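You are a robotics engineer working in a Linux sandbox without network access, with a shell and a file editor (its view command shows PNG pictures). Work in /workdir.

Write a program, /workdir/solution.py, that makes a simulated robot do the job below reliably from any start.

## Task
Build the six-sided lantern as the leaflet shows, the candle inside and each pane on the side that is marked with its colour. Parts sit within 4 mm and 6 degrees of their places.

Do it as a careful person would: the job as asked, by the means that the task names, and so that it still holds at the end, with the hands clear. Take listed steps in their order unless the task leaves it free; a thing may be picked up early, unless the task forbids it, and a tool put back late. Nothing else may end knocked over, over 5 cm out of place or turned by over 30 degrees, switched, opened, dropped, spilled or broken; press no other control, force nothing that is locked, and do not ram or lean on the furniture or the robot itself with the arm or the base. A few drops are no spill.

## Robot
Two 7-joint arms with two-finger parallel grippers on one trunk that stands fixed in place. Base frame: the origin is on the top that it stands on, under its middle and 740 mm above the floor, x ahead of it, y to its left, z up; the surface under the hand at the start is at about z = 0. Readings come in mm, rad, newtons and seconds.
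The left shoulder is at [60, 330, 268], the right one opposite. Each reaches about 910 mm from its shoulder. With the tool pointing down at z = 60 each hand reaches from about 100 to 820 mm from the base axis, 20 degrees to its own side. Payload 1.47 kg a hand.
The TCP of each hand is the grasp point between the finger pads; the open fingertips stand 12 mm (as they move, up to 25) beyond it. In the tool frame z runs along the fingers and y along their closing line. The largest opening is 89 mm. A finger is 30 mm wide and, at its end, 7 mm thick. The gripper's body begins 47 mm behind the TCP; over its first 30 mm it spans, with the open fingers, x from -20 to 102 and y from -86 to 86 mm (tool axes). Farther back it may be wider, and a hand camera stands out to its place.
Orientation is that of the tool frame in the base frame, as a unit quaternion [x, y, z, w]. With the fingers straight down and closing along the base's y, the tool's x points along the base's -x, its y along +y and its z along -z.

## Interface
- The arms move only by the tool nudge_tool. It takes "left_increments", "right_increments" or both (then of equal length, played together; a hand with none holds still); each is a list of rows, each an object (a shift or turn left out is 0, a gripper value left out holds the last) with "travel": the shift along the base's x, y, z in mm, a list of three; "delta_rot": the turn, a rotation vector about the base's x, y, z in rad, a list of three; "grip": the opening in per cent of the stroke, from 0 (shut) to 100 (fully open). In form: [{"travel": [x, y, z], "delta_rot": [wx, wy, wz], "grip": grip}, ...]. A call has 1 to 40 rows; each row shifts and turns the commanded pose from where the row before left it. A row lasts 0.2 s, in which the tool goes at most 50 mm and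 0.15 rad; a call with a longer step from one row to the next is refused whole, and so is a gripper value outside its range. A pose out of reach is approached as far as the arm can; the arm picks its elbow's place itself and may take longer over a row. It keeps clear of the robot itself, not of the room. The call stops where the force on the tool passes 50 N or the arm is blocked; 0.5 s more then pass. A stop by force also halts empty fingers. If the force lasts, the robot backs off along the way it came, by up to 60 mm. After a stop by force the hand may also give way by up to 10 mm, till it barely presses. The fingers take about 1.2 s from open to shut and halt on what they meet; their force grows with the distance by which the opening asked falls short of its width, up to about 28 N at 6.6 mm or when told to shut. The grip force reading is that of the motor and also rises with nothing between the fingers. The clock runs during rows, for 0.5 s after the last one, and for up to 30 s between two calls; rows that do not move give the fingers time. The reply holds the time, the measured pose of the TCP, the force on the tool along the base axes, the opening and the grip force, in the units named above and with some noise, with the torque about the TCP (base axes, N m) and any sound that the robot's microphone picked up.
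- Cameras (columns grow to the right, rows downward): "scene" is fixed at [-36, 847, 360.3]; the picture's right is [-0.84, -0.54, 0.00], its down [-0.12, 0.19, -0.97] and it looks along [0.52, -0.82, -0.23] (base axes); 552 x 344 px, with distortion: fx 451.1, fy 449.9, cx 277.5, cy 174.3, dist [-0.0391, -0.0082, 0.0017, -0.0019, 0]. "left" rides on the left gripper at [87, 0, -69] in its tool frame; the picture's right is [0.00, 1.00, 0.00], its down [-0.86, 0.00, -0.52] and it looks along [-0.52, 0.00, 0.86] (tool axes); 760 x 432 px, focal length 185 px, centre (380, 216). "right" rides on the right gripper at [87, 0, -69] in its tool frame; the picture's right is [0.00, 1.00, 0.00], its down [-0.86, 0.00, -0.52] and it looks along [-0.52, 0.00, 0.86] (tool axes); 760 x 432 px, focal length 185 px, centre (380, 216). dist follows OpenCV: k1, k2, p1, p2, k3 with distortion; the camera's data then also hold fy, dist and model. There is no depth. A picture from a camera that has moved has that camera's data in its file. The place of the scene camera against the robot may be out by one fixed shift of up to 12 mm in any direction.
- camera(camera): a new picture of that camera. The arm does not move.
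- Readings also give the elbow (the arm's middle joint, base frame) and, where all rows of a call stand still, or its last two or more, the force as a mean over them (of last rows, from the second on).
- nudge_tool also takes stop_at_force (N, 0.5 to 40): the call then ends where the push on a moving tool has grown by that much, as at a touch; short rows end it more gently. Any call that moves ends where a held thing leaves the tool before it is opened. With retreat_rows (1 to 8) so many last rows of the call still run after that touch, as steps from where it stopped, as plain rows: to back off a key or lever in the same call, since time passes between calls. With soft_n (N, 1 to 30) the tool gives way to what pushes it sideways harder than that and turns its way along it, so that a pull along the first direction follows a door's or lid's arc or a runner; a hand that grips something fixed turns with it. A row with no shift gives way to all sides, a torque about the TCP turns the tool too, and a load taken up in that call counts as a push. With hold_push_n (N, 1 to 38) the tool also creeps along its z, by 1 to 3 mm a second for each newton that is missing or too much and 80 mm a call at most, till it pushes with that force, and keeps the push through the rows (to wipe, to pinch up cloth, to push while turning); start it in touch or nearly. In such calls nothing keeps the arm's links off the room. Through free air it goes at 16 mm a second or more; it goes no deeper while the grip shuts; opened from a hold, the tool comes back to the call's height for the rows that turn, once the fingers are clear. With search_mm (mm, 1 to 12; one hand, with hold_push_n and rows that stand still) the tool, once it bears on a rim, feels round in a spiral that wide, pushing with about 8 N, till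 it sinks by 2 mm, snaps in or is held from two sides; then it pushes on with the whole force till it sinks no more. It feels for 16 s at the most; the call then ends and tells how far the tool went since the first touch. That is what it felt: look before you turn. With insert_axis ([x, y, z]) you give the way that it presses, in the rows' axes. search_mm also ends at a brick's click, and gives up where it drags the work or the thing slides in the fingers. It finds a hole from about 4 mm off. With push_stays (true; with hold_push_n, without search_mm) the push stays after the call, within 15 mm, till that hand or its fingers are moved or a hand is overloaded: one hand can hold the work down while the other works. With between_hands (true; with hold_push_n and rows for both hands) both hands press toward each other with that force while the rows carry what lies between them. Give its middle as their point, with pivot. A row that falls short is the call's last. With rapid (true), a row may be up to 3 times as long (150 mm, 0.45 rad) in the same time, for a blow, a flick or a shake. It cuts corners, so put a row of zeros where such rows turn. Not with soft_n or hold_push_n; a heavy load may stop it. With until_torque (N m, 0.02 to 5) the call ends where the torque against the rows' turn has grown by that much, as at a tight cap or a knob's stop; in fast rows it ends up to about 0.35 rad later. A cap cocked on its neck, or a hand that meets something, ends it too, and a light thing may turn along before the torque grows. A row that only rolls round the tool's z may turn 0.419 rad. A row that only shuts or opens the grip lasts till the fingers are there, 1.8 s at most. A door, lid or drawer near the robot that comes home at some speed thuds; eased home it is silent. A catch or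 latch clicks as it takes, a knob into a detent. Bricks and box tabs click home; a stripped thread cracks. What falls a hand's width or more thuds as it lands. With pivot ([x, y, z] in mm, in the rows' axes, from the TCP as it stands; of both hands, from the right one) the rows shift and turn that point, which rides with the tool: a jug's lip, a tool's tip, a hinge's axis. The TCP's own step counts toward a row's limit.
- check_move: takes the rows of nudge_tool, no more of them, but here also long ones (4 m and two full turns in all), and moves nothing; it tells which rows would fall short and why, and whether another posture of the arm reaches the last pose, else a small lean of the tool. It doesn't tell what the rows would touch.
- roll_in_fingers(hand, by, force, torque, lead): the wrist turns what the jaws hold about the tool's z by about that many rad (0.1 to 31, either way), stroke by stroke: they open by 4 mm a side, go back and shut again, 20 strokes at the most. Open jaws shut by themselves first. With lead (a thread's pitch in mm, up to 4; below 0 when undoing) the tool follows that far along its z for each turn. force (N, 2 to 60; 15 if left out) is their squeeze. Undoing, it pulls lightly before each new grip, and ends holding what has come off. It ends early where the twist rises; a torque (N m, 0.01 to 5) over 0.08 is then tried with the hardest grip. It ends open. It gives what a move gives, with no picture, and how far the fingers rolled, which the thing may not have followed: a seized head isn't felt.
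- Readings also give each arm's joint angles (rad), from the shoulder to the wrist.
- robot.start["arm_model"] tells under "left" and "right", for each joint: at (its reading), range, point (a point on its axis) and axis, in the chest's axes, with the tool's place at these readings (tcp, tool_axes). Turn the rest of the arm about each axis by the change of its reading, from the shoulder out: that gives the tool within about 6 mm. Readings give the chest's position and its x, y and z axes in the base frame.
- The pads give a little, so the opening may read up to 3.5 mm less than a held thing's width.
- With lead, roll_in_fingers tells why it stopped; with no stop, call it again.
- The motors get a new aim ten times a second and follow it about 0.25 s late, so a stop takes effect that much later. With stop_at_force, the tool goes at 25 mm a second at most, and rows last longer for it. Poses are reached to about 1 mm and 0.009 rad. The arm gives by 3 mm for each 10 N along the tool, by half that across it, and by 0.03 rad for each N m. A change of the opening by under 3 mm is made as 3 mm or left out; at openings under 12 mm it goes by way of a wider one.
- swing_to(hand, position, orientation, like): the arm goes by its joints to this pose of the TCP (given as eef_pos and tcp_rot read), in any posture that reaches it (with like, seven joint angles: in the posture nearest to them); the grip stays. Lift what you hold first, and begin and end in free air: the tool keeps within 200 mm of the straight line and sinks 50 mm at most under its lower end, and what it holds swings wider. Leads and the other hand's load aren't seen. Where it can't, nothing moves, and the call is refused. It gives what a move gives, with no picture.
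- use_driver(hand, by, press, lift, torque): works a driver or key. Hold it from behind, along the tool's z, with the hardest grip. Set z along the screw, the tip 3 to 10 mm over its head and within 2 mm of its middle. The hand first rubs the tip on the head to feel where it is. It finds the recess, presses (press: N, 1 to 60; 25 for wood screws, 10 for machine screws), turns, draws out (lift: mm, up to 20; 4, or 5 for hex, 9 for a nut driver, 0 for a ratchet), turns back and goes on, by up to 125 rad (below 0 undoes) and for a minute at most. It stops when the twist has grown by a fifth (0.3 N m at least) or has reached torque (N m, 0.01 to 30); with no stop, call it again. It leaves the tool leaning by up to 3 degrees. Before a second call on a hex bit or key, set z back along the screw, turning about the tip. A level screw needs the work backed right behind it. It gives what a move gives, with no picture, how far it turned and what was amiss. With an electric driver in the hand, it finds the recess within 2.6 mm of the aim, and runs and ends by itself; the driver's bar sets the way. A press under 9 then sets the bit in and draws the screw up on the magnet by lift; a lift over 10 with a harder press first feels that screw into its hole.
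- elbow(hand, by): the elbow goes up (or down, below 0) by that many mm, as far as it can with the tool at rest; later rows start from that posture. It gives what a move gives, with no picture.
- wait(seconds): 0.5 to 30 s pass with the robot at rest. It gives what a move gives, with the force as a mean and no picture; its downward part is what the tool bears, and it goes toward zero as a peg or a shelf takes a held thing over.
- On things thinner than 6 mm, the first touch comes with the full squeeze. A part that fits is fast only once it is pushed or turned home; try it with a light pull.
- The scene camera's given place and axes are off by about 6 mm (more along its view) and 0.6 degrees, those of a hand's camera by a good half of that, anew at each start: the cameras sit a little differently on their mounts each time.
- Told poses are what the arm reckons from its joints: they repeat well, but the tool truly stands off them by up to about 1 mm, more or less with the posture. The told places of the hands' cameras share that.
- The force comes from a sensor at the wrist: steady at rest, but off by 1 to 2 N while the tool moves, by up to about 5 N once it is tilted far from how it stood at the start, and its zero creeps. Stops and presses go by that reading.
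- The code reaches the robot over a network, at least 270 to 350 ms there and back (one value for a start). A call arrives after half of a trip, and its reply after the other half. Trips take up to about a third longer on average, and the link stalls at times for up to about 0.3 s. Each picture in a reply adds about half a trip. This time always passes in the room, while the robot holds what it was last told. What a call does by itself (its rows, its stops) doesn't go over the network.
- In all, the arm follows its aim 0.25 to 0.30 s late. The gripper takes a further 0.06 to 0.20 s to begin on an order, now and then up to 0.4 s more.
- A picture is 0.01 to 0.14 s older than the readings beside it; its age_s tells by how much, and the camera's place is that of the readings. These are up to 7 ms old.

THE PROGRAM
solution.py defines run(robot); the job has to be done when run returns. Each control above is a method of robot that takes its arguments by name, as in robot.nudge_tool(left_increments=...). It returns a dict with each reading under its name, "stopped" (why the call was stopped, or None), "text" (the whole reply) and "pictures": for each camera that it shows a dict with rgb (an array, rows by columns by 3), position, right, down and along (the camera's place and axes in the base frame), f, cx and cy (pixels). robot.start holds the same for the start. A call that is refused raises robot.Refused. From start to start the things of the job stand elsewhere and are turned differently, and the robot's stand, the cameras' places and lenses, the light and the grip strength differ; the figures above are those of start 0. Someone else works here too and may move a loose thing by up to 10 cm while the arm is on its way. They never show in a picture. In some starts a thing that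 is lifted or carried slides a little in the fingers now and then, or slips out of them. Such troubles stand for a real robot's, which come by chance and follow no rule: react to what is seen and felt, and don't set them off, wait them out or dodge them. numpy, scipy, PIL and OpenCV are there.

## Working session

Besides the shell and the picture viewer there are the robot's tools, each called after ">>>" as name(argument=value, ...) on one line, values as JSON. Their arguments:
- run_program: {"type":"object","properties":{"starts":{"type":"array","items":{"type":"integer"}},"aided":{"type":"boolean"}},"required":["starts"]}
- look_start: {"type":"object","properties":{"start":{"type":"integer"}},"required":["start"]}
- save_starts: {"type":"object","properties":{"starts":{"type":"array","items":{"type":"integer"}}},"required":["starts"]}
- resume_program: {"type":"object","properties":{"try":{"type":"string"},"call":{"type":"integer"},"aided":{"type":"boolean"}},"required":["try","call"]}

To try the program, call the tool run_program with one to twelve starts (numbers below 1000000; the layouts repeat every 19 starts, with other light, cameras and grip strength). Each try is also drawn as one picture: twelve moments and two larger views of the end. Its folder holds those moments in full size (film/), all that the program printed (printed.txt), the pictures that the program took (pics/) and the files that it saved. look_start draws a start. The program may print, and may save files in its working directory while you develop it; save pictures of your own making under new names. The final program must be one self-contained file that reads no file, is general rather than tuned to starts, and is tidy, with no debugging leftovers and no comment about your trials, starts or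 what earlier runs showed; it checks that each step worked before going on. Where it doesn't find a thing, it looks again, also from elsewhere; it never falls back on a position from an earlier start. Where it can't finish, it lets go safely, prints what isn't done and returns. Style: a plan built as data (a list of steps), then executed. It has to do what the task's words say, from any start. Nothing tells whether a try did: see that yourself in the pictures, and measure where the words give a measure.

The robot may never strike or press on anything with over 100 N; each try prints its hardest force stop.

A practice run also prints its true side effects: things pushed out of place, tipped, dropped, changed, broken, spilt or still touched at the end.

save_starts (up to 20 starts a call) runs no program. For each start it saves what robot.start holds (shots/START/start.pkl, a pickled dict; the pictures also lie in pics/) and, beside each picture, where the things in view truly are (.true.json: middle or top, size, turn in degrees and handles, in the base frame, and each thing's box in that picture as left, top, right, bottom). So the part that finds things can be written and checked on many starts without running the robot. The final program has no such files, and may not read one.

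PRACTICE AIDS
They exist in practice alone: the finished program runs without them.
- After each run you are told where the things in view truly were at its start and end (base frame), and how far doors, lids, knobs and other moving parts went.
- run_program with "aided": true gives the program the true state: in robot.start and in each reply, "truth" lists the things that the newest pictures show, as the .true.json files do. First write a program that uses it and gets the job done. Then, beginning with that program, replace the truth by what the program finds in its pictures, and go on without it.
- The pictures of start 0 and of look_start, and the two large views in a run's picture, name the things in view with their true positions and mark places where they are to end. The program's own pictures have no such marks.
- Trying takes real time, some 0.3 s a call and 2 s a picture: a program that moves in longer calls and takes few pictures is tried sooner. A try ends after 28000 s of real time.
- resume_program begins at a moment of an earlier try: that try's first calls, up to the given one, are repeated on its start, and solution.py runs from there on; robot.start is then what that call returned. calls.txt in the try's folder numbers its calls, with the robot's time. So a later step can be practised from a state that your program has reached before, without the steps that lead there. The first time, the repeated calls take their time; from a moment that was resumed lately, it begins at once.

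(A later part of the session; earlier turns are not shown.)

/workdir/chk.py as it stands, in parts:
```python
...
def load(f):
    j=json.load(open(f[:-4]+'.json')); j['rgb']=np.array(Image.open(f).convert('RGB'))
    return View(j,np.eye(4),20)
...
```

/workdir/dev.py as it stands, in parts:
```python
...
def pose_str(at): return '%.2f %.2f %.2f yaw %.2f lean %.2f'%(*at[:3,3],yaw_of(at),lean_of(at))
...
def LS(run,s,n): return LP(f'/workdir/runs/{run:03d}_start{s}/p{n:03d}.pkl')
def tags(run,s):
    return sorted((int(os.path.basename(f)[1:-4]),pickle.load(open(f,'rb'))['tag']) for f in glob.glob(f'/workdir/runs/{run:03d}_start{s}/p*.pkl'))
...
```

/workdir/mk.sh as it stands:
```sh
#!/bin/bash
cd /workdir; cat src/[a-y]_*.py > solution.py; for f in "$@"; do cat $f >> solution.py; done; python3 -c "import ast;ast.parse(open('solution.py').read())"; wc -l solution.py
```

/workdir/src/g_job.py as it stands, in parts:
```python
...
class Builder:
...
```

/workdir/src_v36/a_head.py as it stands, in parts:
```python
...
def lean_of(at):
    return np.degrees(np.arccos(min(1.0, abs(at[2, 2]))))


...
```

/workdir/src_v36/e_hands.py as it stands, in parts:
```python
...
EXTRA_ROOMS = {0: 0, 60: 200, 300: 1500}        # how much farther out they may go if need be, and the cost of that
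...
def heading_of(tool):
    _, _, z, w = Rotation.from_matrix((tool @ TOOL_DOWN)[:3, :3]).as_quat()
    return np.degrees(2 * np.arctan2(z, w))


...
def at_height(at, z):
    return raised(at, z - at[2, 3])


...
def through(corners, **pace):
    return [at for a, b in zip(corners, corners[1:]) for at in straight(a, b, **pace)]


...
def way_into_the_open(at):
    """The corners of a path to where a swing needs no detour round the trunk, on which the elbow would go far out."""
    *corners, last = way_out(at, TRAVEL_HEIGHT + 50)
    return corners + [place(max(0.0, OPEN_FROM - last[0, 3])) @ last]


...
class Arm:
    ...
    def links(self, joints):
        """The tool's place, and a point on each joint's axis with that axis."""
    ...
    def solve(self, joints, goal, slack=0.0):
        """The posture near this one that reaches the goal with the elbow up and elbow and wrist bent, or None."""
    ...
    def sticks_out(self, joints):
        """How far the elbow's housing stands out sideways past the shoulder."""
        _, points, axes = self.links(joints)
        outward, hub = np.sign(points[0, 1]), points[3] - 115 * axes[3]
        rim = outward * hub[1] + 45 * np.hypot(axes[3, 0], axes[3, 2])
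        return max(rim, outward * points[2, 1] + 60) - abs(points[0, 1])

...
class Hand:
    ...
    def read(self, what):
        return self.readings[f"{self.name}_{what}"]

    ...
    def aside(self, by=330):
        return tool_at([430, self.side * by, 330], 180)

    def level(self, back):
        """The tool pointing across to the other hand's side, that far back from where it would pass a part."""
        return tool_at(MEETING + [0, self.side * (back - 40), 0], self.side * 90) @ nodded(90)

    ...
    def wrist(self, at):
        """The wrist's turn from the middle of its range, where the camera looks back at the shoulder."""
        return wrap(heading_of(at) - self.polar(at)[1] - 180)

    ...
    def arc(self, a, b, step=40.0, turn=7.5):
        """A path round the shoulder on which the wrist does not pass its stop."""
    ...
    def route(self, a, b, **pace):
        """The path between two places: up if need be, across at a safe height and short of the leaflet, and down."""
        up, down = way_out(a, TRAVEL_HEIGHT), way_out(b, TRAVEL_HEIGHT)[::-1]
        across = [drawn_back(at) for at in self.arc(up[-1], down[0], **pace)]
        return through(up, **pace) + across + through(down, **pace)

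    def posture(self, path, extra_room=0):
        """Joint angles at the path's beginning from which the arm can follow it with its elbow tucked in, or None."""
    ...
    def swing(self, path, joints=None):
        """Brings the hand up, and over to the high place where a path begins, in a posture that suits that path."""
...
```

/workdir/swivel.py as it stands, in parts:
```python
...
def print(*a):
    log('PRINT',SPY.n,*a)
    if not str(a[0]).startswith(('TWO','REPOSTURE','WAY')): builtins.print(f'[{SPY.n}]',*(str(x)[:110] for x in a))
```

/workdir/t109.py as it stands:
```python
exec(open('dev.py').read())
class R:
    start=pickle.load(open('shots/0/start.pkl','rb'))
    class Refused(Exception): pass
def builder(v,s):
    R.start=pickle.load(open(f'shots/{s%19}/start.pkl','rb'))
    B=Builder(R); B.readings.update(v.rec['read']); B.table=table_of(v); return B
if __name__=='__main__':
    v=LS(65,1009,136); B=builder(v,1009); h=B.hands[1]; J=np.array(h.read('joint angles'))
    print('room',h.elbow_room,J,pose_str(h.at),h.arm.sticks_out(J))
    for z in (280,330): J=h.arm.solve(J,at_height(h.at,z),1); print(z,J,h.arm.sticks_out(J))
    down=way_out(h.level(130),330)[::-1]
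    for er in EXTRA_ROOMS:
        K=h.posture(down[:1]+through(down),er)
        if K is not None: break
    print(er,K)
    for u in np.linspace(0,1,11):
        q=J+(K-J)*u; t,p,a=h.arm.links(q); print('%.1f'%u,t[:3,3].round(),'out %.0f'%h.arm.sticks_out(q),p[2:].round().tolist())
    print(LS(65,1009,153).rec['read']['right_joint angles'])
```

>>> run_program(starts=[1013,1032,1051,1070,1089,1108], aided=true)

```text
start 1013: the program ran to its end; ended at 189 s after 94 calls; force stops 0; side effects: none; picture: runs/075_start1013/film.png
truly, at the start (base frame, mm): lantern plinth middle [409.0, -71.0, 11.0], turned 174.0 degrees; lantern post middle [284.0, 264.0, 70.0], turned -82.0 degrees; lantern post middle [292.0, 210.0, 70.0], turned -82.0 degrees; lantern post middle [301.0, 156.0, 70.0], turned -82.0 degrees; lantern post middle [344.0, 273.0, 70.0], turned -82.0 degrees; lantern post middle [352.0, 219.0, 70.0], turned -82.0 degrees; lantern post middle [360.0, 164.0, 70.0], turned -82.0 degrees; orange pane middle [265.0, -212.0, 62.0], turned -113.0 degrees; green pane middle [316.0, -233.0, 62.0], turned -113.0 degrees; blue pane middle [232.0, -289.0, 62.0], turned -113.0 degrees; orange pane middle [333.0, -332.0, 62.0], turned -113.0 degrees; green pane middle [363.0, -254.0, 62.0], turned -113.0 degrees; blue pane middle [283.0, -311.0, 62.0], turned -113.0 degrees; flameless votive middle [118.0, 237.0, 34.0], turned 164.0 degrees; lantern roof middle [567.0, 307.0, 51.0], turned -74.0 degrees; pane holder middle [297.0, -271.0, 12.0], turned -113.0 degrees
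truly, at the end (base frame, mm): lantern plinth middle [409.0, -71.0, 11.0], turned 174.0 degrees; lantern post middle [284.0, 264.0, 70.0], turned -82.0 degrees; lantern post middle [292.0, 210.0, 70.0], turned -82.0 degrees; lantern post middle [301.0, 156.0, 70.0], turned -82.0 degrees; lantern post middle [344.0, 273.0, 70.0], turned -82.0 degrees; lantern post middle [352.0, 219.0, 70.0], turned -82.0 degrees; lantern post middle [360.0, 164.0, 70.0], turned -82.0 degrees; orange pane middle [265.0, -212.0, 62.0], turned -113.0 degrees; green pane middle [316.0, -233.0, 62.0], turned -113.0 degrees; blue pane middle [232.0, -289.0, 62.0], turned -113.0 degrees; orange pane middle [333.0, -332.0, 62.0], turned -113.0 degrees; green pane middle [363.0, -254.0, 62.0], turned -113.0 degrees; blue pane middle [283.0, -311.0, 62.0], turned -113.0 degrees; flameless votive middle [409.0, -72.0, 42.0], turned -88.0 degrees; lantern roof middle [567.0, 307.0, 51.0], turned -74.0 degrees; pane holder middle [297.0, -271.0, 12.0], turned -113.0 degrees
[32] CHECK left hand would fall short: row 5, 6 (row 5: the arm would meet the robot's body; short by 56.0 mm and 0.0 rad; another posture of the arm reaches the last pose)
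[34] CHECK left hand would fall short: row 5, 6 (row 5: the arm would meet the robot's body; short by 56.0 mm and 0.0 rad; another posture of the arm reaches the last pose)
[48] REPOSTURE left travel<lay_down<free_hands<look_for
[58] FOUND ('candle', '[317. 375.  34.] err [-0.2  1.4  0. ] lean 0.0/0 yaw 0/-52') 
[88] The lantern is built.
time 189.0 cpu 14

start 1032: the program ran to its end; ended at 189 s after 92 calls; force stops 0; side effects: none; picture: runs/075_start1032/film.png
truly, at the start (base frame, mm): lantern plinth middle [409.0, -72.0, 11.0], turned 174.0 degrees; lantern post middle [284.0, 264.0, 70.0], turned -82.0 degrees; lantern post middle [293.0, 210.0, 70.0], turned -82.0 degrees; lantern post middle [301.0, 155.0, 70.0], turned -82.0 degrees; lantern post middle [344.0, 273.0, 70.0], turned -82.0 degrees; lantern post middle [352.0, 219.0, 70.0], turned -82.0 degrees; lantern post middle [360.0, 164.0, 70.0], turned -82.0 degrees; orange pane middle [265.0, -212.0, 62.0], turned -113.0 degrees; green pane middle [316.0, -233.0, 62.0], turned -113.0 degrees; blue pane middle [232.0, -289.0, 62.0], turned -113.0 degrees; orange pane middle [333.0, -332.0, 62.0], turned -113.0 degrees; green pane middle [363.0, -254.0, 62.0], turned -113.0 degrees; blue pane middle [283.0, -311.0, 62.0], turned -113.0 degrees; flameless votive middle [118.0, 237.0, 34.0], turned 164.0 degrees; lantern roof middle [567.0, 306.0, 51.0], turned -74.0 degrees; pane holder middle [297.0, -271.0, 12.0], turned -113.0 degrees
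truly, at the end (base frame, mm): lantern plinth middle [409.0, -72.0, 11.0], turned 174.0 degrees; lantern post middle [284.0, 264.0, 70.0], turned -82.0 degrees; lantern post middle [293.0, 210.0, 70.0], turned -82.0 degrees; lantern post middle [301.0, 155.0, 70.0], turned -82.0 degrees; lantern post middle [344.0, 273.0, 70.0], turned -82.0 degrees; lantern post middle [352.0, 219.0, 70.0], turned -82.0 degrees; lantern post middle [360.0, 164.0, 70.0], turned -82.0 degrees; orange pane middle [265.0, -212.0, 62.0], turned -113.0 degrees; green pane middle [316.0, -233.0, 62.0], turned -113.0 degrees; blue pane middle [232.0, -289.0, 62.0], turned -113.0 degrees; orange pane middle [333.0, -332.0, 62.0], turned -113.0 degrees; green pane middle [363.0, -254.0, 62.0], turned -113.0 degrees; blue pane middle [283.0, -311.0, 62.0], turned -113.0 degrees; flameless votive middle [409.0, -71.0, 42.0], turned -72.0 degrees; lantern roof middle [567.0, 306.0, 51.0], turned -74.0 degrees; pane holder middle [297.0, -271.0, 12.0], turned -113.0 degrees
[31] CHECK left hand would fall short: row 5, 6 (row 5: the arm would meet the robot's body; short by 56.0 mm and 0.0 rad; another posture of the arm reaches the last pose)
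[44] REPOSTURE left travel<lay_down<free_hands<look_for
[54] FOUND ('candle', '[317. 376.  34.] err [-1.2  0.6  0. ] lean 0.0/0 yaw 0/-36') 
[84] The lantern is built.
time 188.9 cpu 14

start 1051: the program ran to its end; ended at 193 s after 97 calls; force stops 0; side effects: none; picture: runs/075_start1051/film.png
truly, at the start (base frame, mm): lantern plinth middle [409.0, -71.0, 11.0], turned 174.0 degrees; lantern post middle [284.0, 264.0, 70.0], turned -82.0 degrees; lantern post middle [292.0, 210.0, 70.0], turned -82.0 degrees; lantern post middle [301.0, 156.0, 70.0], turned -82.0 degrees; lantern post middle [344.0, 273.0, 70.0], turned -82.0 degrees; lantern post middle [352.0, 219.0, 70.0], turned -82.0 degrees; lantern post middle [360.0, 164.0, 70.0], turned -82.0 degrees; orange pane middle [265.0, -212.0, 62.0], turned -113.0 degrees; green pane middle [316.0, -233.0, 62.0], turned -113.0 degrees; blue pane middle [232.0, -289.0, 62.0], turned -113.0 degrees; orange pane middle [333.0, -332.0, 62.0], turned -113.0 degrees; green pane middle [363.0, -254.0, 62.0], turned -113.0 degrees; blue pane middle [283.0, -311.0, 62.0], turned -113.0 degrees; flameless votive middle [118.0, 237.0, 34.0], turned 164.0 degrees; lantern roof middle [567.0, 307.0, 51.0], turned -74.0 degrees; post holder middle [322.0, 214.0, 11.0], turned -82.0 degrees
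truly, at the end (base frame, mm): lantern plinth middle [409.0, -71.0, 11.0], turned 174.0 degrees; lantern post middle [284.0, 264.0, 70.0], turned -82.0 degrees; lantern post middle [292.0, 210.0, 70.0], turned -82.0 degrees; lantern post middle [301.0, 156.0, 70.0], turned -82.0 degrees; lantern post middle [344.0, 273.0, 70.0], turned -82.0 degrees; lantern post middle [352.0, 219.0, 70.0], turned -82.0 degrees; lantern post middle [360.0, 164.0, 70.0], turned -82.0 degrees; orange pane middle [265.0, -212.0, 62.0], turned -113.0 degrees; green pane middle [316.0, -233.0, 62.0], turned -113.0 degrees; blue pane middle [232.0, -289.0, 62.0], turned -113.0 degrees; orange pane middle [333.0, -332.0, 62.0], turned -113.0 degrees; green pane middle [363.0, -254.0, 62.0], turned -113.0 degrees; blue pane middle [283.0, -311.0, 62.0], turned -113.0 degrees; flameless votive middle [409.0, -72.0, 42.0], turned -86.0 degrees; lantern roof middle [567.0, 307.0, 51.0], turned -74.0 degrees; pane holder middle [297.0, -271.0, 12.0], turned -113.0 degrees
[47] REPOSTURE left travel<lay_down<free_hands<look_for
[57] FOUND ('candle', '[317. 375.  34.] err [ 1.2 -0.6  0. ] lean 0.0/0 yaw 0/-36') 
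[88] The lantern is built.
time 193.3 cpu 14

start 1070: the program ran to its end; ended at 227 s after 109 calls; force stops 0; side effects: none; picture: runs/075_start1070/film.png
truly, at the start (base frame, mm): lantern plinth middle [409.0, -72.0, 11.0], turned 174.0 degrees; lantern post middle [284.0, 264.0, 70.0], turned -82.0 degrees; lantern post middle [293.0, 210.0, 70.0], turned -82.0 degrees; lantern post middle [301.0, 155.0, 70.0], turned -82.0 degrees; lantern post middle [344.0, 273.0, 70.0], turned -82.0 degrees; lantern post middle [352.0, 219.0, 70.0], turned -82.0 degrees; lantern post middle [360.0, 164.0, 70.0], turned -82.0 degrees; orange pane middle [265.0, -212.0, 62.0], turned -113.0 degrees; green pane middle [316.0, -233.0, 62.0], turned -113.0 degrees; blue pane middle [232.0, -289.0, 62.0], turned -113.0 degrees; orange pane middle [333.0, -332.0, 62.0], turned -113.0 degrees; green pane middle [363.0, -254.0, 62.0], turned -113.0 degrees; blue pane middle [283.0, -311.0, 62.0], turned -113.0 degrees; flameless votive middle [118.0, 237.0, 34.0], turned 164.0 degrees; lantern roof middle [567.0, 306.0, 51.0], turned -74.0 degrees; pane holder middle [297.0, -271.0, 12.0], turned -113.0 degrees
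truly, at the end (base frame, mm): lantern plinth middle [409.0, -71.0, 11.0], turned 174.0 degrees; lantern post middle [284.0, 264.0, 70.0], turned -82.0 degrees; lantern post middle [293.0, 210.0, 70.0], turned -82.0 degrees; lantern post middle [301.0, 155.0, 70.0], turned -82.0 degrees; lantern post middle [344.0, 273.0, 70.0], turned -82.0 degrees; lantern post middle [352.0, 219.0, 70.0], turned -82.0 degrees; lantern post middle [360.0, 164.0, 70.0], turned -82.0 degrees; orange pane middle [265.0, -212.0, 62.0], turned -113.0 degrees; green pane middle [316.0, -233.0, 62.0], turned -113.0 degrees; blue pane middle [232.0, -289.0, 62.0], turned -113.0 degrees; orange pane middle [333.0, -332.0, 62.0], turned -113.0 degrees; green pane middle [363.0, -254.0, 62.0], turned -113.0 degrees; blue pane middle [283.0, -311.0, 62.0], turned -113.0 degrees; flameless votive middle [409.0, -72.0, 42.0], turned 142.0 degrees; lantern roof middle [567.0, 306.0, 51.0], turned -74.0 degrees; pane holder middle [297.0, -271.0, 12.0], turned -113.0 degrees
[31] CHECK left hand would fall short: row 5, 6 (row 5: the arm would meet the robot's body; short by 56.0 mm and 0.0 rad; another posture of the arm reaches the last pose)
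[37] LOST candle 0.30 76 watch<close_in<take<fetch
[40] REPOSTURE left travel<find_again<watch<close_in<take<fetch
[44] REPOSTURE left travel<find_again<watch<close_in<take<fetch
[45] REACH follow<travel<find_again<watch<close_in<take rm can: row 6 (row 6: the arm would meet the robot's body; short by 9.0 mm and 0.0 rad)
[47] candle: the candle is out of sight
[56] FOUND ('table', '[188. 190.  34.] err [2.8 0.9 0. ] lean 0.0/0 yaw 110/156') 
[59] WAY seat left cost 25 lean 10
[79] TWO SIDES candle s0.28 [ 0.4 -0.1 -7.1 -0.5 -0.1  0. ] [419.  54. 294.] err [-1.8 -0.1  1.3] lean 0.5/0 yaw 165/-152
[98] The lantern is built.
time 226.8 cpu 26

start 1089: the program ran to its end; ended at 194 s after 95 calls; force stops 0; side effects: none; picture: runs/075_start1089/film.png
truly, at the start (base frame, mm): lantern plinth middle [409.0, -72.0, 11.0], turned 174.0 degrees; lantern post middle [284.0, 264.0, 70.0], turned -82.0 degrees; lantern post middle [293.0, 210.0, 70.0], turned -82.0 degrees; lantern post middle [301.0, 155.0, 70.0], turned -82.0 degrees; lantern post middle [344.0, 273.0, 70.0], turned -82.0 degrees; lantern post middle [352.0, 219.0, 70.0], turned -82.0 degrees; lantern post middle [360.0, 164.0, 70.0], turned -82.0 degrees; orange pane middle [265.0, -212.0, 62.0], turned -113.0 degrees; green pane middle [316.0, -233.0, 62.0], turned -113.0 degrees; blue pane middle [232.0, -289.0, 62.0], turned -113.0 degrees; orange pane middle [333.0, -332.0, 62.0], turned -113.0 degrees; green pane middle [363.0, -254.0, 62.0], turned -113.0 degrees; blue pane middle [283.0, -311.0, 62.0], turned -113.0 degrees; flameless votive middle [118.0, 237.0, 34.0], turned 164.0 degrees; lantern roof middle [567.0, 306.0, 51.0], turned -74.0 degrees; post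 holder middle [322.0, 214.0, 11.0], turned -82.0 degrees
truly, at the end (base frame, mm): lantern plinth middle [409.0, -72.0, 11.0], turned 174.0 degrees; lantern post middle [284.0, 264.0, 70.0], turned -82.0 degrees; lantern post middle [293.0, 210.0, 70.0], turned -82.0 degrees; lantern post middle [301.0, 155.0, 70.0], turned -82.0 degrees; lantern post middle [344.0, 273.0, 70.0], turned -82.0 degrees; lantern post middle [352.0, 219.0, 70.0], turned -82.0 degrees; lantern post middle [360.0, 164.0, 70.0], turned -82.0 degrees; orange pane middle [265.0, -212.0, 62.0], turned -113.0 degrees; green pane middle [316.0, -233.0, 62.0], turned -113.0 degrees; blue pane middle [232.0, -289.0, 62.0], turned -113.0 degrees; orange pane middle [333.0, -332.0, 62.0], turned -113.0 degrees; green pane middle [363.0, -254.0, 62.0], turned -113.0 degrees; blue pane middle [283.0, -311.0, 62.0], turned -113.0 degrees; flameless votive middle [409.0, -72.0, 42.0], turned -83.0 degrees; lantern roof middle [567.0, 306.0, 51.0], turned -74.0 degrees; pane holder middle [297.0, -271.0, 12.0], turned -113.0 degrees
[43] REPOSTURE left travel<lay_down<free_hands<look_for
[53] FOUND ('candle', '[316. 376.  34.] err [0.9 0.  0. ] lean 0.0/0 yaw 0/-36') 
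[59] LOST candle 0.28 76 watch<close_in<take<fetch
[88] The lantern is built.
time 193.6 cpu 15

start 1108: the program ran to its end; ended at 200 s after 101 calls; force stops 0; side effects: none; picture: runs/075_start1108/film.png
truly, at the start (base frame, mm): lantern plinth middle [409.0, -72.0, 11.0], turned 174.0 degrees; lantern post middle [284.0, 264.0, 70.0], turned -82.0 degrees; lantern post middle [293.0, 210.0, 70.0], turned -82.0 degrees; lantern post middle [301.0, 155.0, 70.0], turned -82.0 degrees; lantern post middle [344.0, 273.0, 70.0], turned -82.0 degrees; lantern post middle [352.0, 219.0, 70.0], turned -82.0 degrees; lantern post middle [360.0, 164.0, 70.0], turned -82.0 degrees; orange pane middle [265.0, -212.0, 62.0], turned -113.0 degrees; green pane middle [316.0, -233.0, 62.0], turned -113.0 degrees; blue pane middle [232.0, -289.0, 62.0], turned -113.0 degrees; orange pane middle [333.0, -332.0, 62.0], turned -113.0 degrees; green pane middle [363.0, -254.0, 62.0], turned -113.0 degrees; blue pane middle [283.0, -311.0, 62.0], turned -113.0 degrees; flameless votive middle [118.0, 237.0, 34.0], turned 164.0 degrees; lantern roof middle [567.0, 306.0, 51.0], turned -74.0 degrees; post holder middle [322.0, 214.0, 11.0], turned -82.0 degrees
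truly, at the end (base frame, mm): lantern plinth middle [409.0, -72.0, 11.0], turned 174.0 degrees; lantern post middle [284.0, 264.0, 70.0], turned -82.0 degrees; lantern post middle [293.0, 210.0, 70.0], turned -82.0 degrees; lantern post middle [301.0, 155.0, 70.0], turned -82.0 degrees; lantern post middle [344.0, 273.0, 70.0], turned -82.0 degrees; lantern post middle [352.0, 219.0, 70.0], turned -82.0 degrees; lantern post middle [360.0, 164.0, 70.0], turned -82.0 degrees; orange pane middle [265.0, -212.0, 62.0], turned -113.0 degrees; green pane middle [316.0, -233.0, 62.0], turned -113.0 degrees; blue pane middle [232.0, -289.0, 62.0], turned -113.0 degrees; orange pane middle [333.0, -332.0, 62.0], turned -113.0 degrees; green pane middle [363.0, -254.0, 62.0], turned -113.0 degrees; blue pane middle [283.0, -311.0, 62.0], turned -113.0 degrees; flameless votive middle [408.0, -72.0, 42.0], turned -87.0 degrees; lantern roof middle [567.0, 306.0, 51.0], turned -74.0 degrees; pane holder middle [297.0, -271.0, 12.0], turned -113.0 degrees
[49] REPOSTURE left travel<lay_down<free_hands<look_for
[59] FOUND ('candle', '[317. 376.  34.] err [1. 0. 0.] lean 0.0/0 yaw 0/-36') 
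[92] The lantern is built.
time 199.4 cpu 14
```

```bash
cd /workdir && cp -r src src_v37 && grep -n -i -B8 -A6 "leant\|blocked" runs/070_start1012/printed.txt | cut -c1-220 | head -50; sed -n 783,800p runs/070_start1012/calls.txt; python - <<'E'
exec(open('dev.py').read())
print([t for t in tags(70,1012) if 760<t[0]<830])
E
```

```text
32-[632] FOUND ('table', '[411. 245.   2.] err [-0.3 -0.3  0. ] lean 90.0/90 yaw 51/51') 
33-[634] WAY pass left cost 333 lean 0
34-[655] TWO SIDES pane s0.38 [ 0.6 -0.1  0.1 -0.5 -0.5 -1. ] [421. -60. 293.] err [ 0.7 -0.4  0.6] lean 0.5/0 yaw -1/-1
35-[657] WAY seat right cost 0 lean 1
36-[761] SOUND ['heard: thud']
37-[762] orange pane: INJECTED DROP u 0.32
38-[777] FOUND ('table', '[260.   2.   2.] err [-0.2 -0.5  0. ] lean 90.0/90 yaw -72/-72') 
39-[779] WAY pass right cost 300 lean 0
40:[791] stopped swing<travel<pass_over<fetch stopped (right hand): the arm was blocked (forearm on something outsid [278.9, -22.3, 285.1]
41:[791] LEANT swing<travel<pass_over<fetch
42:[791] orange pane: the right arm did not get there (stopped (right hand): the arm was blocked (forearm on something outside); the commanded pose is now the measured one)
43-[793] REPOSTURE right travel<lay_down<free_hands<look_for
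44-[811] FOUND ('table', '[243.   9.   2.] err [ 0.5 -0.9  0. ] lean 90.0/90 yaw 30/30') 
45-[814] WAY pass left cost 300 lean 0
46-[826] REPOSTURE left travel<pass_over<fetch
47-[836] TWO SIDES pane s0.29 [ 0.5 -0.2 -0.2 -0.3 -0.  -0. ] [420. -61. 258.] err [ 0.2 -0.5 -0.5] lean 0.1/0 yaw -0/0
48-[838] WAY seat right cost 0 lean 0
783 1729.9 s camera
784 1731.8 s nudge_tool
785 1736.2 s nudge_tool
786 1737.4 s nudge_tool
787 1739.4 s nudge_tool
788 1741.2 s nudge_tool
789 1745.6 s nudge_tool
790 1747.7 s nudge_tool
791 1751.5 s swing_to
792 1754.1 s nudge_tool
793 1755.9 s swing_to
794 1759.7 s nudge_tool
795 1763.6 s nudge_tool
796 1765.0 s nudge_tool
797 1769.9 s nudge_tool
798 1771.7 s swing_to
799 1772.0 s camera
800 1775.1 s swing_to
[(765, 'look_round<look_for'), (767, 'look_round<look_for'), (769, 'look_round<look_for'), (771, 'look_over<look_for'), (773, 'look_over<look_for'), (775, 'look_over<look_for'), (777, 'look_over<look_for'), (781, 'close_in<take<fetch'), (783, 'close_in<take<fetch'), (799, 'look_round<look_for'), (801, 'look_round<look_for'), (803, 'look_round<look_for'), (805, 'look_over<look_for'), (807, 'look_over<look_for'), (809, 'look_over<look_for'), (811, 'look_over<look_for'), (816, 'close_in<take<fetch'), (818, 'close_in<take<fetch'), (829, 'pass_over<fetch')]
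```

```bash
cd /workdir && export OMP_NUM_THREADS=1 && cat > t112.py <<'E'
exec(open('t109.py').read().split("if __name__")[0])
v=LS(70,1012,783); B=builder(v,1012); h=B.hands[1]; J=np.array(h.read('joint angles'))
v0=LS(70,1012,3); h.elbow_room=130
print('room',h.elbow_room,J,pose_str(h.at),'heading',heading_of(h.at),'wrist',h.wrist(h.at),h.arm.sticks_out(J))
at=h.at
for g in through([at,at_height(at,10),at_height(at,280)]): J=h.arm.solve(J,g,1)
at=at_height(at,280); print(J,h.arm.sticks_out(J))
goal=h.level(130)
K=J
for g in h.route(at,goal):
    K2=h.arm.solve(K,g,5)
    if K2 is None: print('none'); break
    K=K2; print('  ',g[:3,3].round(),K,'%.0f'%h.arm.sticks_out(K))
up,down=way_into_the_open(at),way_into_the_open(goal)[::-1]
for g in through(up,step=25): J=h.arm.solve(J,g,1)
for er in EXTRA_ROOMS:
    K=h.posture(down[:1]+through(down),er)
    if K is not None: break
print(er,J,K)
for u in np.linspace(0,1,11):
    q=J+(K-J)*u; t,p,a=h.arm.links(q); print('%.1f'%u,t[:3,3].round(),'out %.0f'%h.arm.sticks_out(q),p[2:].round().tolist())
print(LS(70,1012,799).rec['read']['right_joint angles'])
path=[h.aside()]+h.arc(h.aside(),goal); K=h.posture(path); print('aside',K)
for u in np.linspace(0,1,11):
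    q=J+(K-J)*u; t,p,a=h.arm.links(q); print('%.1f'%u,t[:3,3].round(),'out %.0f'%h.arm.sticks_out(q),'lean %.0f'%lean_of(t))
for g in path: K=h.arm.solve(K,g,5); print('  ',g[:3,3].round(),K,'%.0f'%h.arm.sticks_out(K),h.arm.links(K)[1][5].round())
E
python t112.py | cut -c1-200
```

```text
Traceback (most recent call last):
  File "/workdir/t112.py", line 3, in <module>
    v0=LS(70,1012,3); h.elbow_room=130
  File "<string>", line 32, in LS
  File "<string>", line 30, in LP
FileNotFoundError: [Errno 2] No such file or directory: '/workdir/runs/070_start1012/p003.pkl'
```

```bash
cd /workdir && export OMP_NUM_THREADS=1 && sed -i 's/v0=LS(70,1012,3); //' t112.py && python t112.py | cut -c1-200
```

```text
room 130 [ 0.6  -0.01  0.46  2.56  0.    0.59  0.75] 247.90 0.00 72.10 yaw 17.72 lean 0.26 heading 197.71885863805701 wrist -42.62421732661858 61.45564174424652
[ 0.54 -0.37  0.44  2.22  0.16  1.26  0.6 ] 115.29958682231722
   [248.   0. 280.] [ 0.54 -0.37  0.44  2.22  0.16  1.26  0.6 ] 115
   [248.   0. 280.] [ 0.54 -0.37  0.44  2.22  0.16  1.26  0.6 ] 115
   [259.  -3. 280.] [ 0.55 -0.43  0.43  2.29  0.13  1.16  0.53] 125
   [270.  -6. 280.] [ 0.57 -0.49  0.41  2.37  0.11  1.05  0.44] 137
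   [282.  -9. 280.] [ 0.59 -0.55  0.39  2.45  0.1   0.93  0.35] 150
   [293. -13. 280.] [ 0.61 -0.6   0.35  2.54  0.1   0.8   0.25] 163
   [304. -18. 280.] [ 0.64 -0.65  0.29  2.63  0.11  0.66  0.14] 178
   [315. -22. 280.] [ 0.69 -0.68  0.21  2.71  0.14  0.51  0.01] 193
   [326. -27. 280.] [ 0.76 -0.7   0.1   2.79  0.17  0.36 -0.14] 209
   [337. -33. 280.] [ 0.88 -0.71 -0.06  2.85  0.22  0.22 -0.32] 228
   [348. -39. 280.] [ 1.05 -0.72 -0.29  2.9   0.26  0.08 -0.52] 253
   [359. -45. 280.] [ 1.25 -0.78 -0.57  2.93  0.26 -0.02 -0.73] 282
   [369. -51. 280.] [ 1.42 -0.89 -0.84  2.94  0.21 -0.07 -0.91] 311
   [380. -58. 280.] [ 1.52 -1.03 -1.06  2.92  0.15 -0.06 -1.09] 334
   [390. -66. 280.] [ 1.57 -1.18 -1.23  2.88  0.09  0.02 -1.24] 348
   [400. -73. 280.] [ 1.6  -1.33 -1.36  2.82  0.04  0.13 -1.36] 350
   [410. -82. 280.] [ 1.62 -1.45 -1.46  2.74  0.01  0.27 -1.46] 351
   [420. -90. 280.] [ 1.65 -1.57 -1.54  2.65  0.01  0.42 -1.54] 352
   [420. -90. 280.] [ 1.65 -1.57 -1.54  2.65  0.01  0.42 -1.54] 352
   [420. -90. 250.] [ 1.65 -1.58 -1.62  2.65 -0.02  0.42 -1.61] 352
0 [ 0.51 -0.31  0.4   2.04  0.12  1.39  0.57] [ 0.2  -0.16 -0.21  2.5   1.54  1.55 -2.34]
0.0 [280.  -0. 330.] out 110 [[-18.0, -374.0, 547.0], [12.0, -333.0, 562.0], [230.0, -58.0, 576.0], [230.0, -58.0, 576.0], [279.0, -0.0, 480.0]]
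0.1 [278. -11. 310.] out 114 [[-15.0, -369.0, 548.0], [18.0, -332.0, 563.0], [262.0, -79.0, 559.0], [262.0, -79.0, 559.0], [302.0, -20.0, 458.0]]
0.2 [276. -17. 297.] out 117 [[-13.0, -365.0, 550.0], [25.0, -331.0, 564.0], [290.0, -102.0, 540.0], [290.0, -102.0, 540.0], [321.0, -41.0, 438.0]]
0.3 [277. -21. 289.] out 120 [[-10.0, -361.0, 551.0], [30.0, -331.0, 564.0], [314.0, -128.0, 521.0], [314.0, -128.0, 521.0], [338.0, -62.0, 419.0]]
0.4 [282. -22. 287.] out 122 [[-7.0, -357.0, 552.0], [36.0, -331.0, 565.0], [334.0, -156.0, 501.0], [334.0, -156.0, 501.0], [353.0, -84.0, 403.0]]
0.5 [292. -24. 289.] out 124 [[-4.0, -354.0, 553.0], [42.0, -331.0, 565.0], [350.0, -185.0, 482.0], [350.0, -185.0, 482.0], [367.0, -107.0, 388.0]]
0.6 [308. -26. 295.] out 126 [[-1.0, -350.0, 554.0], [47.0, -332.0, 565.0], [362.0, -216.0, 462.0], [362.0, -216.0, 462.0], [380.0, -130.0, 375.0]]
0.7 [329. -33. 303.] out 126 [[3.0, -347.0, 555.0], [52.0, -334.0, 566.0], [369.0, -247.0, 441.0], [369.0, -247.0, 441.0], [392.0, -155.0, 363.0]]
0.8 [356. -44. 312.] out 127 [[6.0, -344.0, 556.0], [57.0, -335.0, 566.0], [372.0, -278.0, 422.0], [372.0, -278.0, 422.0], [403.0, -181.0, 351.0]]
0.9 [387. -63. 322.] out 126 [[10.0, -342.0, 556.0], [61.0, -338.0, 566.0], [371.0, -308.0, 402.0], [371.0, -308.0, 402.0], [412.0, -209.0, 341.0]]
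1.0 [420. -90. 330.] out 126 [[14.0, -339.0, 557.0], [65.0, -340.0, 566.0], [365.0, -337.0, 383.0], [365.0, -337.0, 383.0], [420.0, -240.0, 330.0]]
[0.585, -0.33, 0.337, 2.203, 0.115, 1.255, -1.929]
aside [-0.8  -0.48  0.63  2.11  0.28  1.44 -0.27]
0.0 [280.  -0. 330.] out 110 lean 0
0.1 [309. -26. 331.] out 111 lean 0
0.2 [336. -54. 332.] out 109 lean 0
0.3 [359. -84. 333.] out 104 lean 0
0.4 [ 380. -116.  334.] out 97 lean 0
0.5 [ 397. -150.  334.] out 88 lean 0
0.6 [ 410. -185.  334.] out 76 lean 0
0.7 [ 420. -221.  333.] out 65 lean 0
0.8 [ 427. -257.  332.] out 53 lean 0
0.9 [ 430. -293.  331.] out 42 lean 0
1.0 [ 430. -330.  330.] out 32 lean 0
   [ 430. -330.  330.] [-0.8  -0.48  0.63  2.11  0.28  1.44 -0.27] 32 [ 357. -310.  577.]
   [ 433. -317.  325.] [-0.75 -0.55  0.6   2.19  0.34  1.34 -0.36] 22 [ 338. -299.  565.]
   [ 436. -304.  321.] [-0.69 -0.61  0.57  2.28  0.4   1.24 -0.47] 18 [ 320. -291.  551.]
   [ 439. -291.  316.] [-0.62 -0.66  0.53  2.36  0.48  1.15 -0.57] 17 [ 304. -286.  536.]
   [ 441. -277.  311.] [-0.55 -0.7   0.5   2.44  0.56  1.06 -0.69] 21 [ 289. -284.  520.]
   [ 443. -263.  306.] [-0.48 -0.72  0.46  2.51  0.65  0.97 -0.81] 30 [ 278. -284.  504.]
   [ 444. -249.  302.] [-0.4  -0.73  0.42  2.57  0.75  0.89 -0.95] 41 [ 269. -285.  488.]
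   [ 444. -235.  297.] [-0.31 -0.73  0.36  2.62  0.86  0.82 -1.1 ] 56 [ 263. -287.  473.]
   [ 444. -221.  292.] [-0.23 -0.71  0.3   2.66  0.99  0.78 -1.27] 72 [ 260. -290.  460.]
   [ 444. -207.  288.] [-0.14 -0.68  0.24  2.69  1.12  0.76 -1.46] 88 [ 261. -294.  448.]
   [ 443. -192.  283.] [-0.07 -0.63  0.16  2.7   1.25  0.77 -1.66] 102 [ 266. -300.  437.]
   [ 441. -178.  278.] [-0.02 -0.58  0.1   2.71  1.36  0.83 -1.85] 111 [ 274. -308.  426.]
   [ 439. -163.  274.] [ 0.02 -0.51  0.03  2.7   1.45  0.92 -2.02] 118 [ 286. -317.  413.]
   [ 436. -148.  269.] [ 0.05 -0.42 -0.03  2.69  1.5   1.03 -2.17] 121 [ 300. -326.  398.]
   [ 433. -134.  264.] [ 0.07 -0.32 -0.07  2.66  1.54  1.17 -2.3 ] 123 [ 317. -333.  380.]
   [ 429. -119.  259.] [ 0.08 -0.21 -0.11  2.62  1.55  1.31 -2.4 ] 123 [ 336. -338.  360.]
   [ 425. -105.  255.] [ 0.1  -0.08 -0.13  2.57  1.56  1.45 -2.49] 120 [ 357. -339.  338.]
   [420. -90. 250.] [ 0.11  0.05 -0.13  2.52  1.56  1.59 -2.56] 116 [ 378. -337.  314.]
```

```bash
cd /workdir && ls runs/070_start1012/film | head -20; python - <<'E'
import cv2,glob,numpy as np,json
f=sorted(glob.glob('/workdir/runs/070_start1012/film/*'))
ims=[cv2.imread(x) for x in f if x.endswith('.png')]
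print([i.shape for i in ims][:3])
import pickle
r=pickle.load(open('/workdir/shots/5/start.pkl','rb'))
p=r['pictures']; print({k:v for k,v in p['scene'].items() if k!='rgb'})
a=cv2.resize(p['scene']['rgb'][...,::-1],(828,516)); b=cv2.resize(ims[9],(828,516))
cv2.imwrite('/workdir/v.png',np.hstack([a,b]))
E
```

```text
00_0s.png
01_52s.png
02_107s.png
03_173s.png
04_271s.png
05_464s.png
06_649s.png
07_868s.png
08_1084s.png
09_1336s.png
10_1664s.png
11_1990s.png
[(400, 640, 3), (400, 640, 3), (400, 640, 3)]
{'position': array([  56.1,  556.6, 1029.1]), 'right': array([-0.8767, -0.481 ,  0.    ]), 'down': array([-0.4259,  0.7764, -0.4646]), 'along': array([ 0.2235, -0.4073, -0.8855]), 'f': 428.1, 'cx': 277.5, 'cy': 174.3, 'fy': 427.0, 'dist': array([-0.0391, -0.0082,  0.0017, -0.0019,  0.    ]), 'model': 'radial', 'age_s': 0.076}
```

View /workdir/v.png

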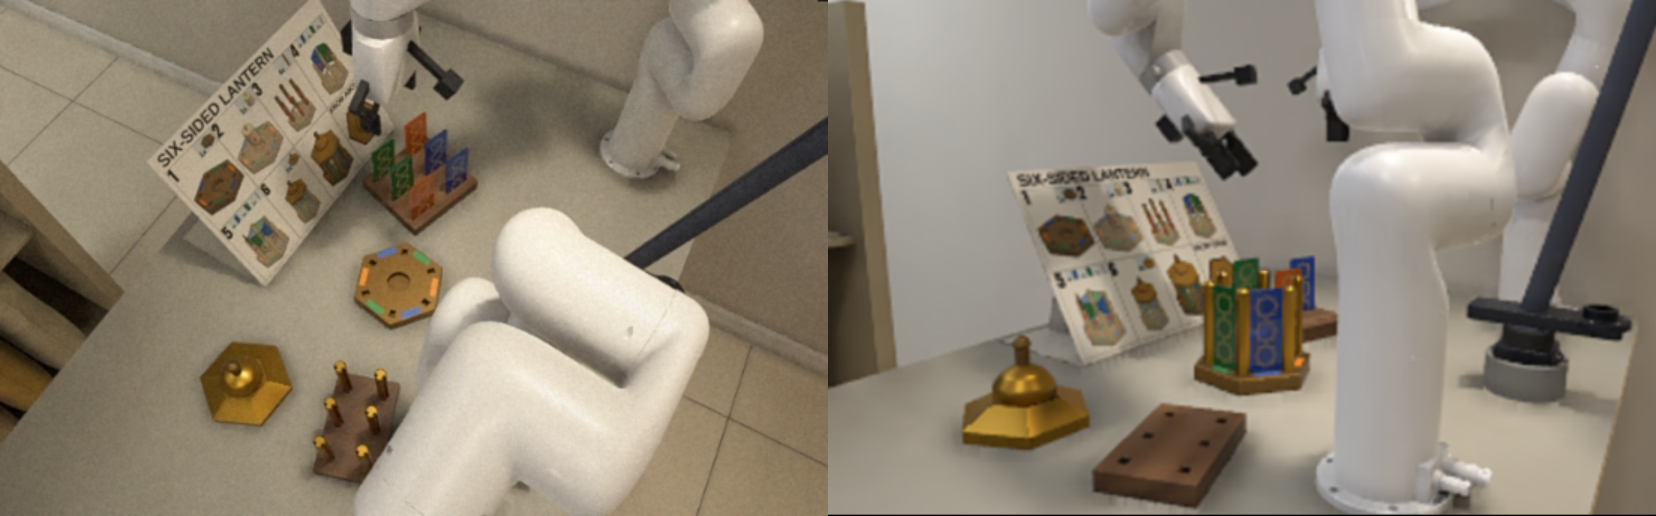

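```bash
cd /workdir && cat > probe2.py <<'E'


def run0(robot):
    B=Builder(robot); h=B.hands[1]; B.hands[0].swing([B.hands[0].aside()])
    J=np.array([0.51,-0.31,0.4,2.04,0.12,1.39,0.57]); K=np.array([0.2,-0.16,-0.21,2.5,1.54,1.55,-2.34])
    def go(q):
        try: h.swing([h.arm.links(q)[0]],q); t='ok'
        except Trouble as e: t='STOP'
        a=np.array(h.read('joint angles')); print(t,a.round(2),h.read('eef_pos'),h.read('elbow'),'out %.0f'%h.arm.sticks_out(a))
    go(J); go(K); h.swing([h.aside()]); go(J)
    for u in (.15,.3,.45,.6,.8,1): go(J+(K-J)*u)
E
./mk.sh probe2.py spy.py
```

```text
2138 solution.py
```

>>> run_program(starts=[1012], aided=true)

```text
start 1012: the program ran to its end; ended at 29 s after 12 calls; force stops 0; side effects: none; picture: runs/076_start1012/film.png
truly, at the start (base frame, mm): lantern plinth middle [319.0, 146.0, 11.0], turned 169.0 degrees; lantern post middle [209.0, 437.0, 70.0], turned -73.0 degrees; lantern post middle [225.0, 385.0, 70.0], turned -73.0 degrees; lantern post middle [241.0, 332.0, 70.0], turned -73.0 degrees; lantern post middle [266.0, 455.0, 70.0], turned -73.0 degrees; lantern post middle [283.0, 402.0, 70.0], turned -73.0 degrees; lantern post middle [299.0, 350.0, 70.0], turned -73.0 degrees; orange pane middle [353.0, -1.0, 62.0], turned -109.0 degrees; green pane middle [404.0, -19.0, 62.0], turned -109.0 degrees; blue pane middle [325.0, -80.0, 62.0], turned -109.0 degrees; orange pane middle [429.0, -117.0, 62.0], turned -109.0 degrees; green pane middle [453.0, -36.0, 62.0], turned -109.0 degrees; blue pane middle [377.0, -98.0, 62.0], turned -109.0 degrees; lantern roof middle [451.0, 418.0, 51.0], turned 23.0 degrees; leaflet middle [609.0, 45.0, 133.0], turned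 -93.0 degrees; post holder middle [254.0, 393.0, 11.0], turned -73.0 degrees
truly, at the end (base frame, mm): lantern plinth middle [319.0, 146.0, 11.0], turned 169.0 degrees; lantern post middle [209.0, 437.0, 70.0], turned -73.0 degrees; lantern post middle [225.0, 385.0, 70.0], turned -73.0 degrees; lantern post middle [241.0, 332.0, 70.0], turned -73.0 degrees; lantern post middle [266.0, 455.0, 70.0], turned -73.0 degrees; lantern post middle [283.0, 402.0, 70.0], turned -73.0 degrees; lantern post middle [299.0, 350.0, 70.0], turned -73.0 degrees; orange pane middle [353.0, -1.0, 62.0], turned -109.0 degrees; green pane middle [404.0, -19.0, 62.0], turned -109.0 degrees; blue pane middle [325.0, -80.0, 62.0], turned -109.0 degrees; orange pane middle [429.0, -117.0, 62.0], turned -109.0 degrees; green pane middle [453.0, -36.0, 62.0], turned -109.0 degrees; blue pane middle [377.0, -98.0, 62.0], turned -109.0 degrees; flameless votive middle [139.0, 134.0, 34.0], turned -145.0 degrees; lantern roof middle [451.0, 418.0, 51.0], turned 23.0 degrees; pane holder middle [389.0, -58.0, 12.0], turned -109.0 degrees
[3] ok [ 0.48 -0.32  0.42  2.04  0.13  1.39  0.56] [279.4, -0.7, 329.1] [9.0, -332.1, 561.0] out 110
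[4] ok [ 0.22 -0.16 -0.23  2.5   1.54  1.54 -2.34] [419.8, -89.5, 327.7] [65.1, -341.0, 564.9] out 128
[6] ok [ 0.51 -0.31  0.41  2.04  0.12  1.4   0.58] [278.5, -0.1, 328.8] [11.8, -332.1, 561.8] out 109
[7] ok [ 0.46 -0.28  0.31  2.11  0.33  1.42  0.13] [277.3, -14.4, 301.5] [21.9, -331.1, 562.9] out 115
[8] ok [ 0.47 -0.26  0.17  2.18  0.54  1.43 -0.29] [276.8, -20.8, 288.7] [31.9, -334.1, 564.1] out 123
[9] ok [ 0.4  -0.24  0.1   2.24  0.75  1.46 -0.74] [286.9, -22.9, 286.5] [41.0, -331.8, 565.0] out 125
[10] ok [ 0.38 -0.22 -0.02  2.32  0.96  1.48 -1.18] [307.8, -27.1, 293.2] [49.0, -335.1, 565.0] out 129
[11] ok [ 0.33 -0.19 -0.15  2.4   1.25  1.51 -1.76] [357.1, -43.8, 311.0] [59.1, -339.0, 566.0] out 130
[12] ok [ 0.26 -0.16 -0.27  2.5   1.54  1.54 -2.35] [420.7, -90.1, 328.1] [67.0, -342.9, 565.0] out 130
time 29.1 cpu 0
```

```bash
cd /workdir && cat > solution.py <<'E'
def run(robot):
    s=robot.start
    print(s['text'][:1500]); print(list(s))
E
```

```text
(no output)
```

>>> resume_program(try="070_start1012", call=791, aided=true)

```text
start 1012: the program ran to its end; ended at 1752 s after 0 calls; force stops 0; side effects: hex pane0 is still touched; picture: runs/077_start1012/film.png
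truly, at the start (base frame, mm): lantern plinth middle [319.0, 146.0, 11.0], turned 169.0 degrees; lantern post middle [209.0, 437.0, 70.0], turned -73.0 degrees; lantern post middle [225.0, 385.0, 70.0], turned -73.0 degrees; lantern post middle [241.0, 332.0, 70.0], turned -73.0 degrees; lantern post middle [266.0, 455.0, 70.0], turned -73.0 degrees; lantern post middle [283.0, 402.0, 70.0], turned -73.0 degrees; lantern post middle [299.0, 350.0, 70.0], turned -73.0 degrees; orange pane middle [353.0, -1.0, 62.0], turned -109.0 degrees; green pane middle [404.0, -19.0, 62.0], turned -109.0 degrees; blue pane middle [325.0, -80.0, 62.0], turned -109.0 degrees; orange pane middle [429.0, -117.0, 62.0], turned -109.0 degrees; green pane middle [453.0, -36.0, 62.0], turned -109.0 degrees; blue pane middle [377.0, -98.0, 62.0], turned -109.0 degrees; lantern roof middle [451.0, 418.0, 51.0], turned 23.0 degrees; leaflet middle [609.0, 45.0, 133.0], turned -93.0 degrees; post holder middle [254.0, 393.0, 11.0], turned -73.0 degrees
truly, at the end (base frame, mm): lantern plinth middle [320.0, 146.0, 11.0], turned 169.0 degrees; lantern post middle [339.0, 90.0, 70.0], turned -71.0 degrees; lantern post middle [280.0, 101.0, 70.0], turned -131.0 degrees; lantern post middle [261.0, 158.0, 70.0], turned 169.0 degrees; lantern post middle [359.0, 192.0, 70.0], turned 48.0 degrees; lantern post middle [300.0, 203.0, 70.0], turned 109.0 degrees; lantern post middle [378.0, 135.0, 70.0], turned -13.0 degrees; orange pane middle [289.0, -4.0, 273.0], turned -30.0 degrees; green pane middle [330.0, 198.0, 76.0], turned -11.0 degrees; blue pane middle [281.0, 181.0, 76.0], turned -131.0 degrees; orange pane middle [369.0, 163.0, 76.0], turned 109.0 degrees; green pane middle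 [309.0, 96.0, 76.0], turned 169.0 degrees; blue pane middle [358.0, 113.0, 76.0], turned -131.0 degrees; flameless votive middle [320.0, 146.0, 42.0], turned -156.0 degrees; lantern roof middle [451.0, 418.0, 51.0], turned 23.0 degrees; pane holder middle [389.0, -58.0, 12.0], turned -109.0 degrees
time_s: 1751.5
left_eef_pos: [421.1, 449.4, 330.4]
left_tcp_rot: [0.985, 0.175, -0.001, 0.0]
left_ft_force: [-0.5, -0.3, 0.4]
left_moment: [0.03, -0.09, -0.02]
left_opening: 21.9
left_gripper_force: 0.1
left_joint angles: [-0.304, -0.332, -0.012, 2.082, -0.005, 1.395, 0.037]
left_elbow: [16.0, 317.0, 562.0]
right_eef_pos: [279.0, -22.4, 285.0]
right_tcp_rot: [0.838, 0.486, 0.215, -0.125]
right_ft_force: [0.1, 0.6, -1.0]
right_moment: [-0.06, -0.02, 0.01]
right_opening: 50.8
right_gripper_force: 18.9
right_joint angles: [0.452, -0.782, 0.415, 2.649, 0.571, 0.792, -0.541]
right_elbow: [-104.0, -386.1, 510.1]
the right forearm leant on something, up to 54 N
chest position: [-0.1, -0.0, 267.9]
chest axes: [[1.0, 0.0, 0.0], [0.0, 1.0, 0.0], [0.0, 0.0, 1.0]]
hardest press of base, trunk or arm so far: 54 N
stops so far: 1
stopped (right hand): the arm was blocked (forearm on something outside); the commanded pose is now the measured one
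['stopped', 'text', 'time_s', 'left_eef_pos', 'left_tcp_rot', 'left_ft_force', 'left_moment', 'left_opening', 'left_gripper_force', 'left_joint angles', 'left_elbow', 'right_eef_pos', 'right_tcp_rot', 'right_ft_force', 'right_moment', 'right_opening', 'right_gripper_force', 'right_joint angles', 'right_elbow', 'the right forearm leant on something, up to 54 N', 'chest position', 'chest axes', 'hardest press of base, trunk or arm so far', 'stops so far', 'stopped (right hand)', 'truth', 'pictures', 'arm_model']
```

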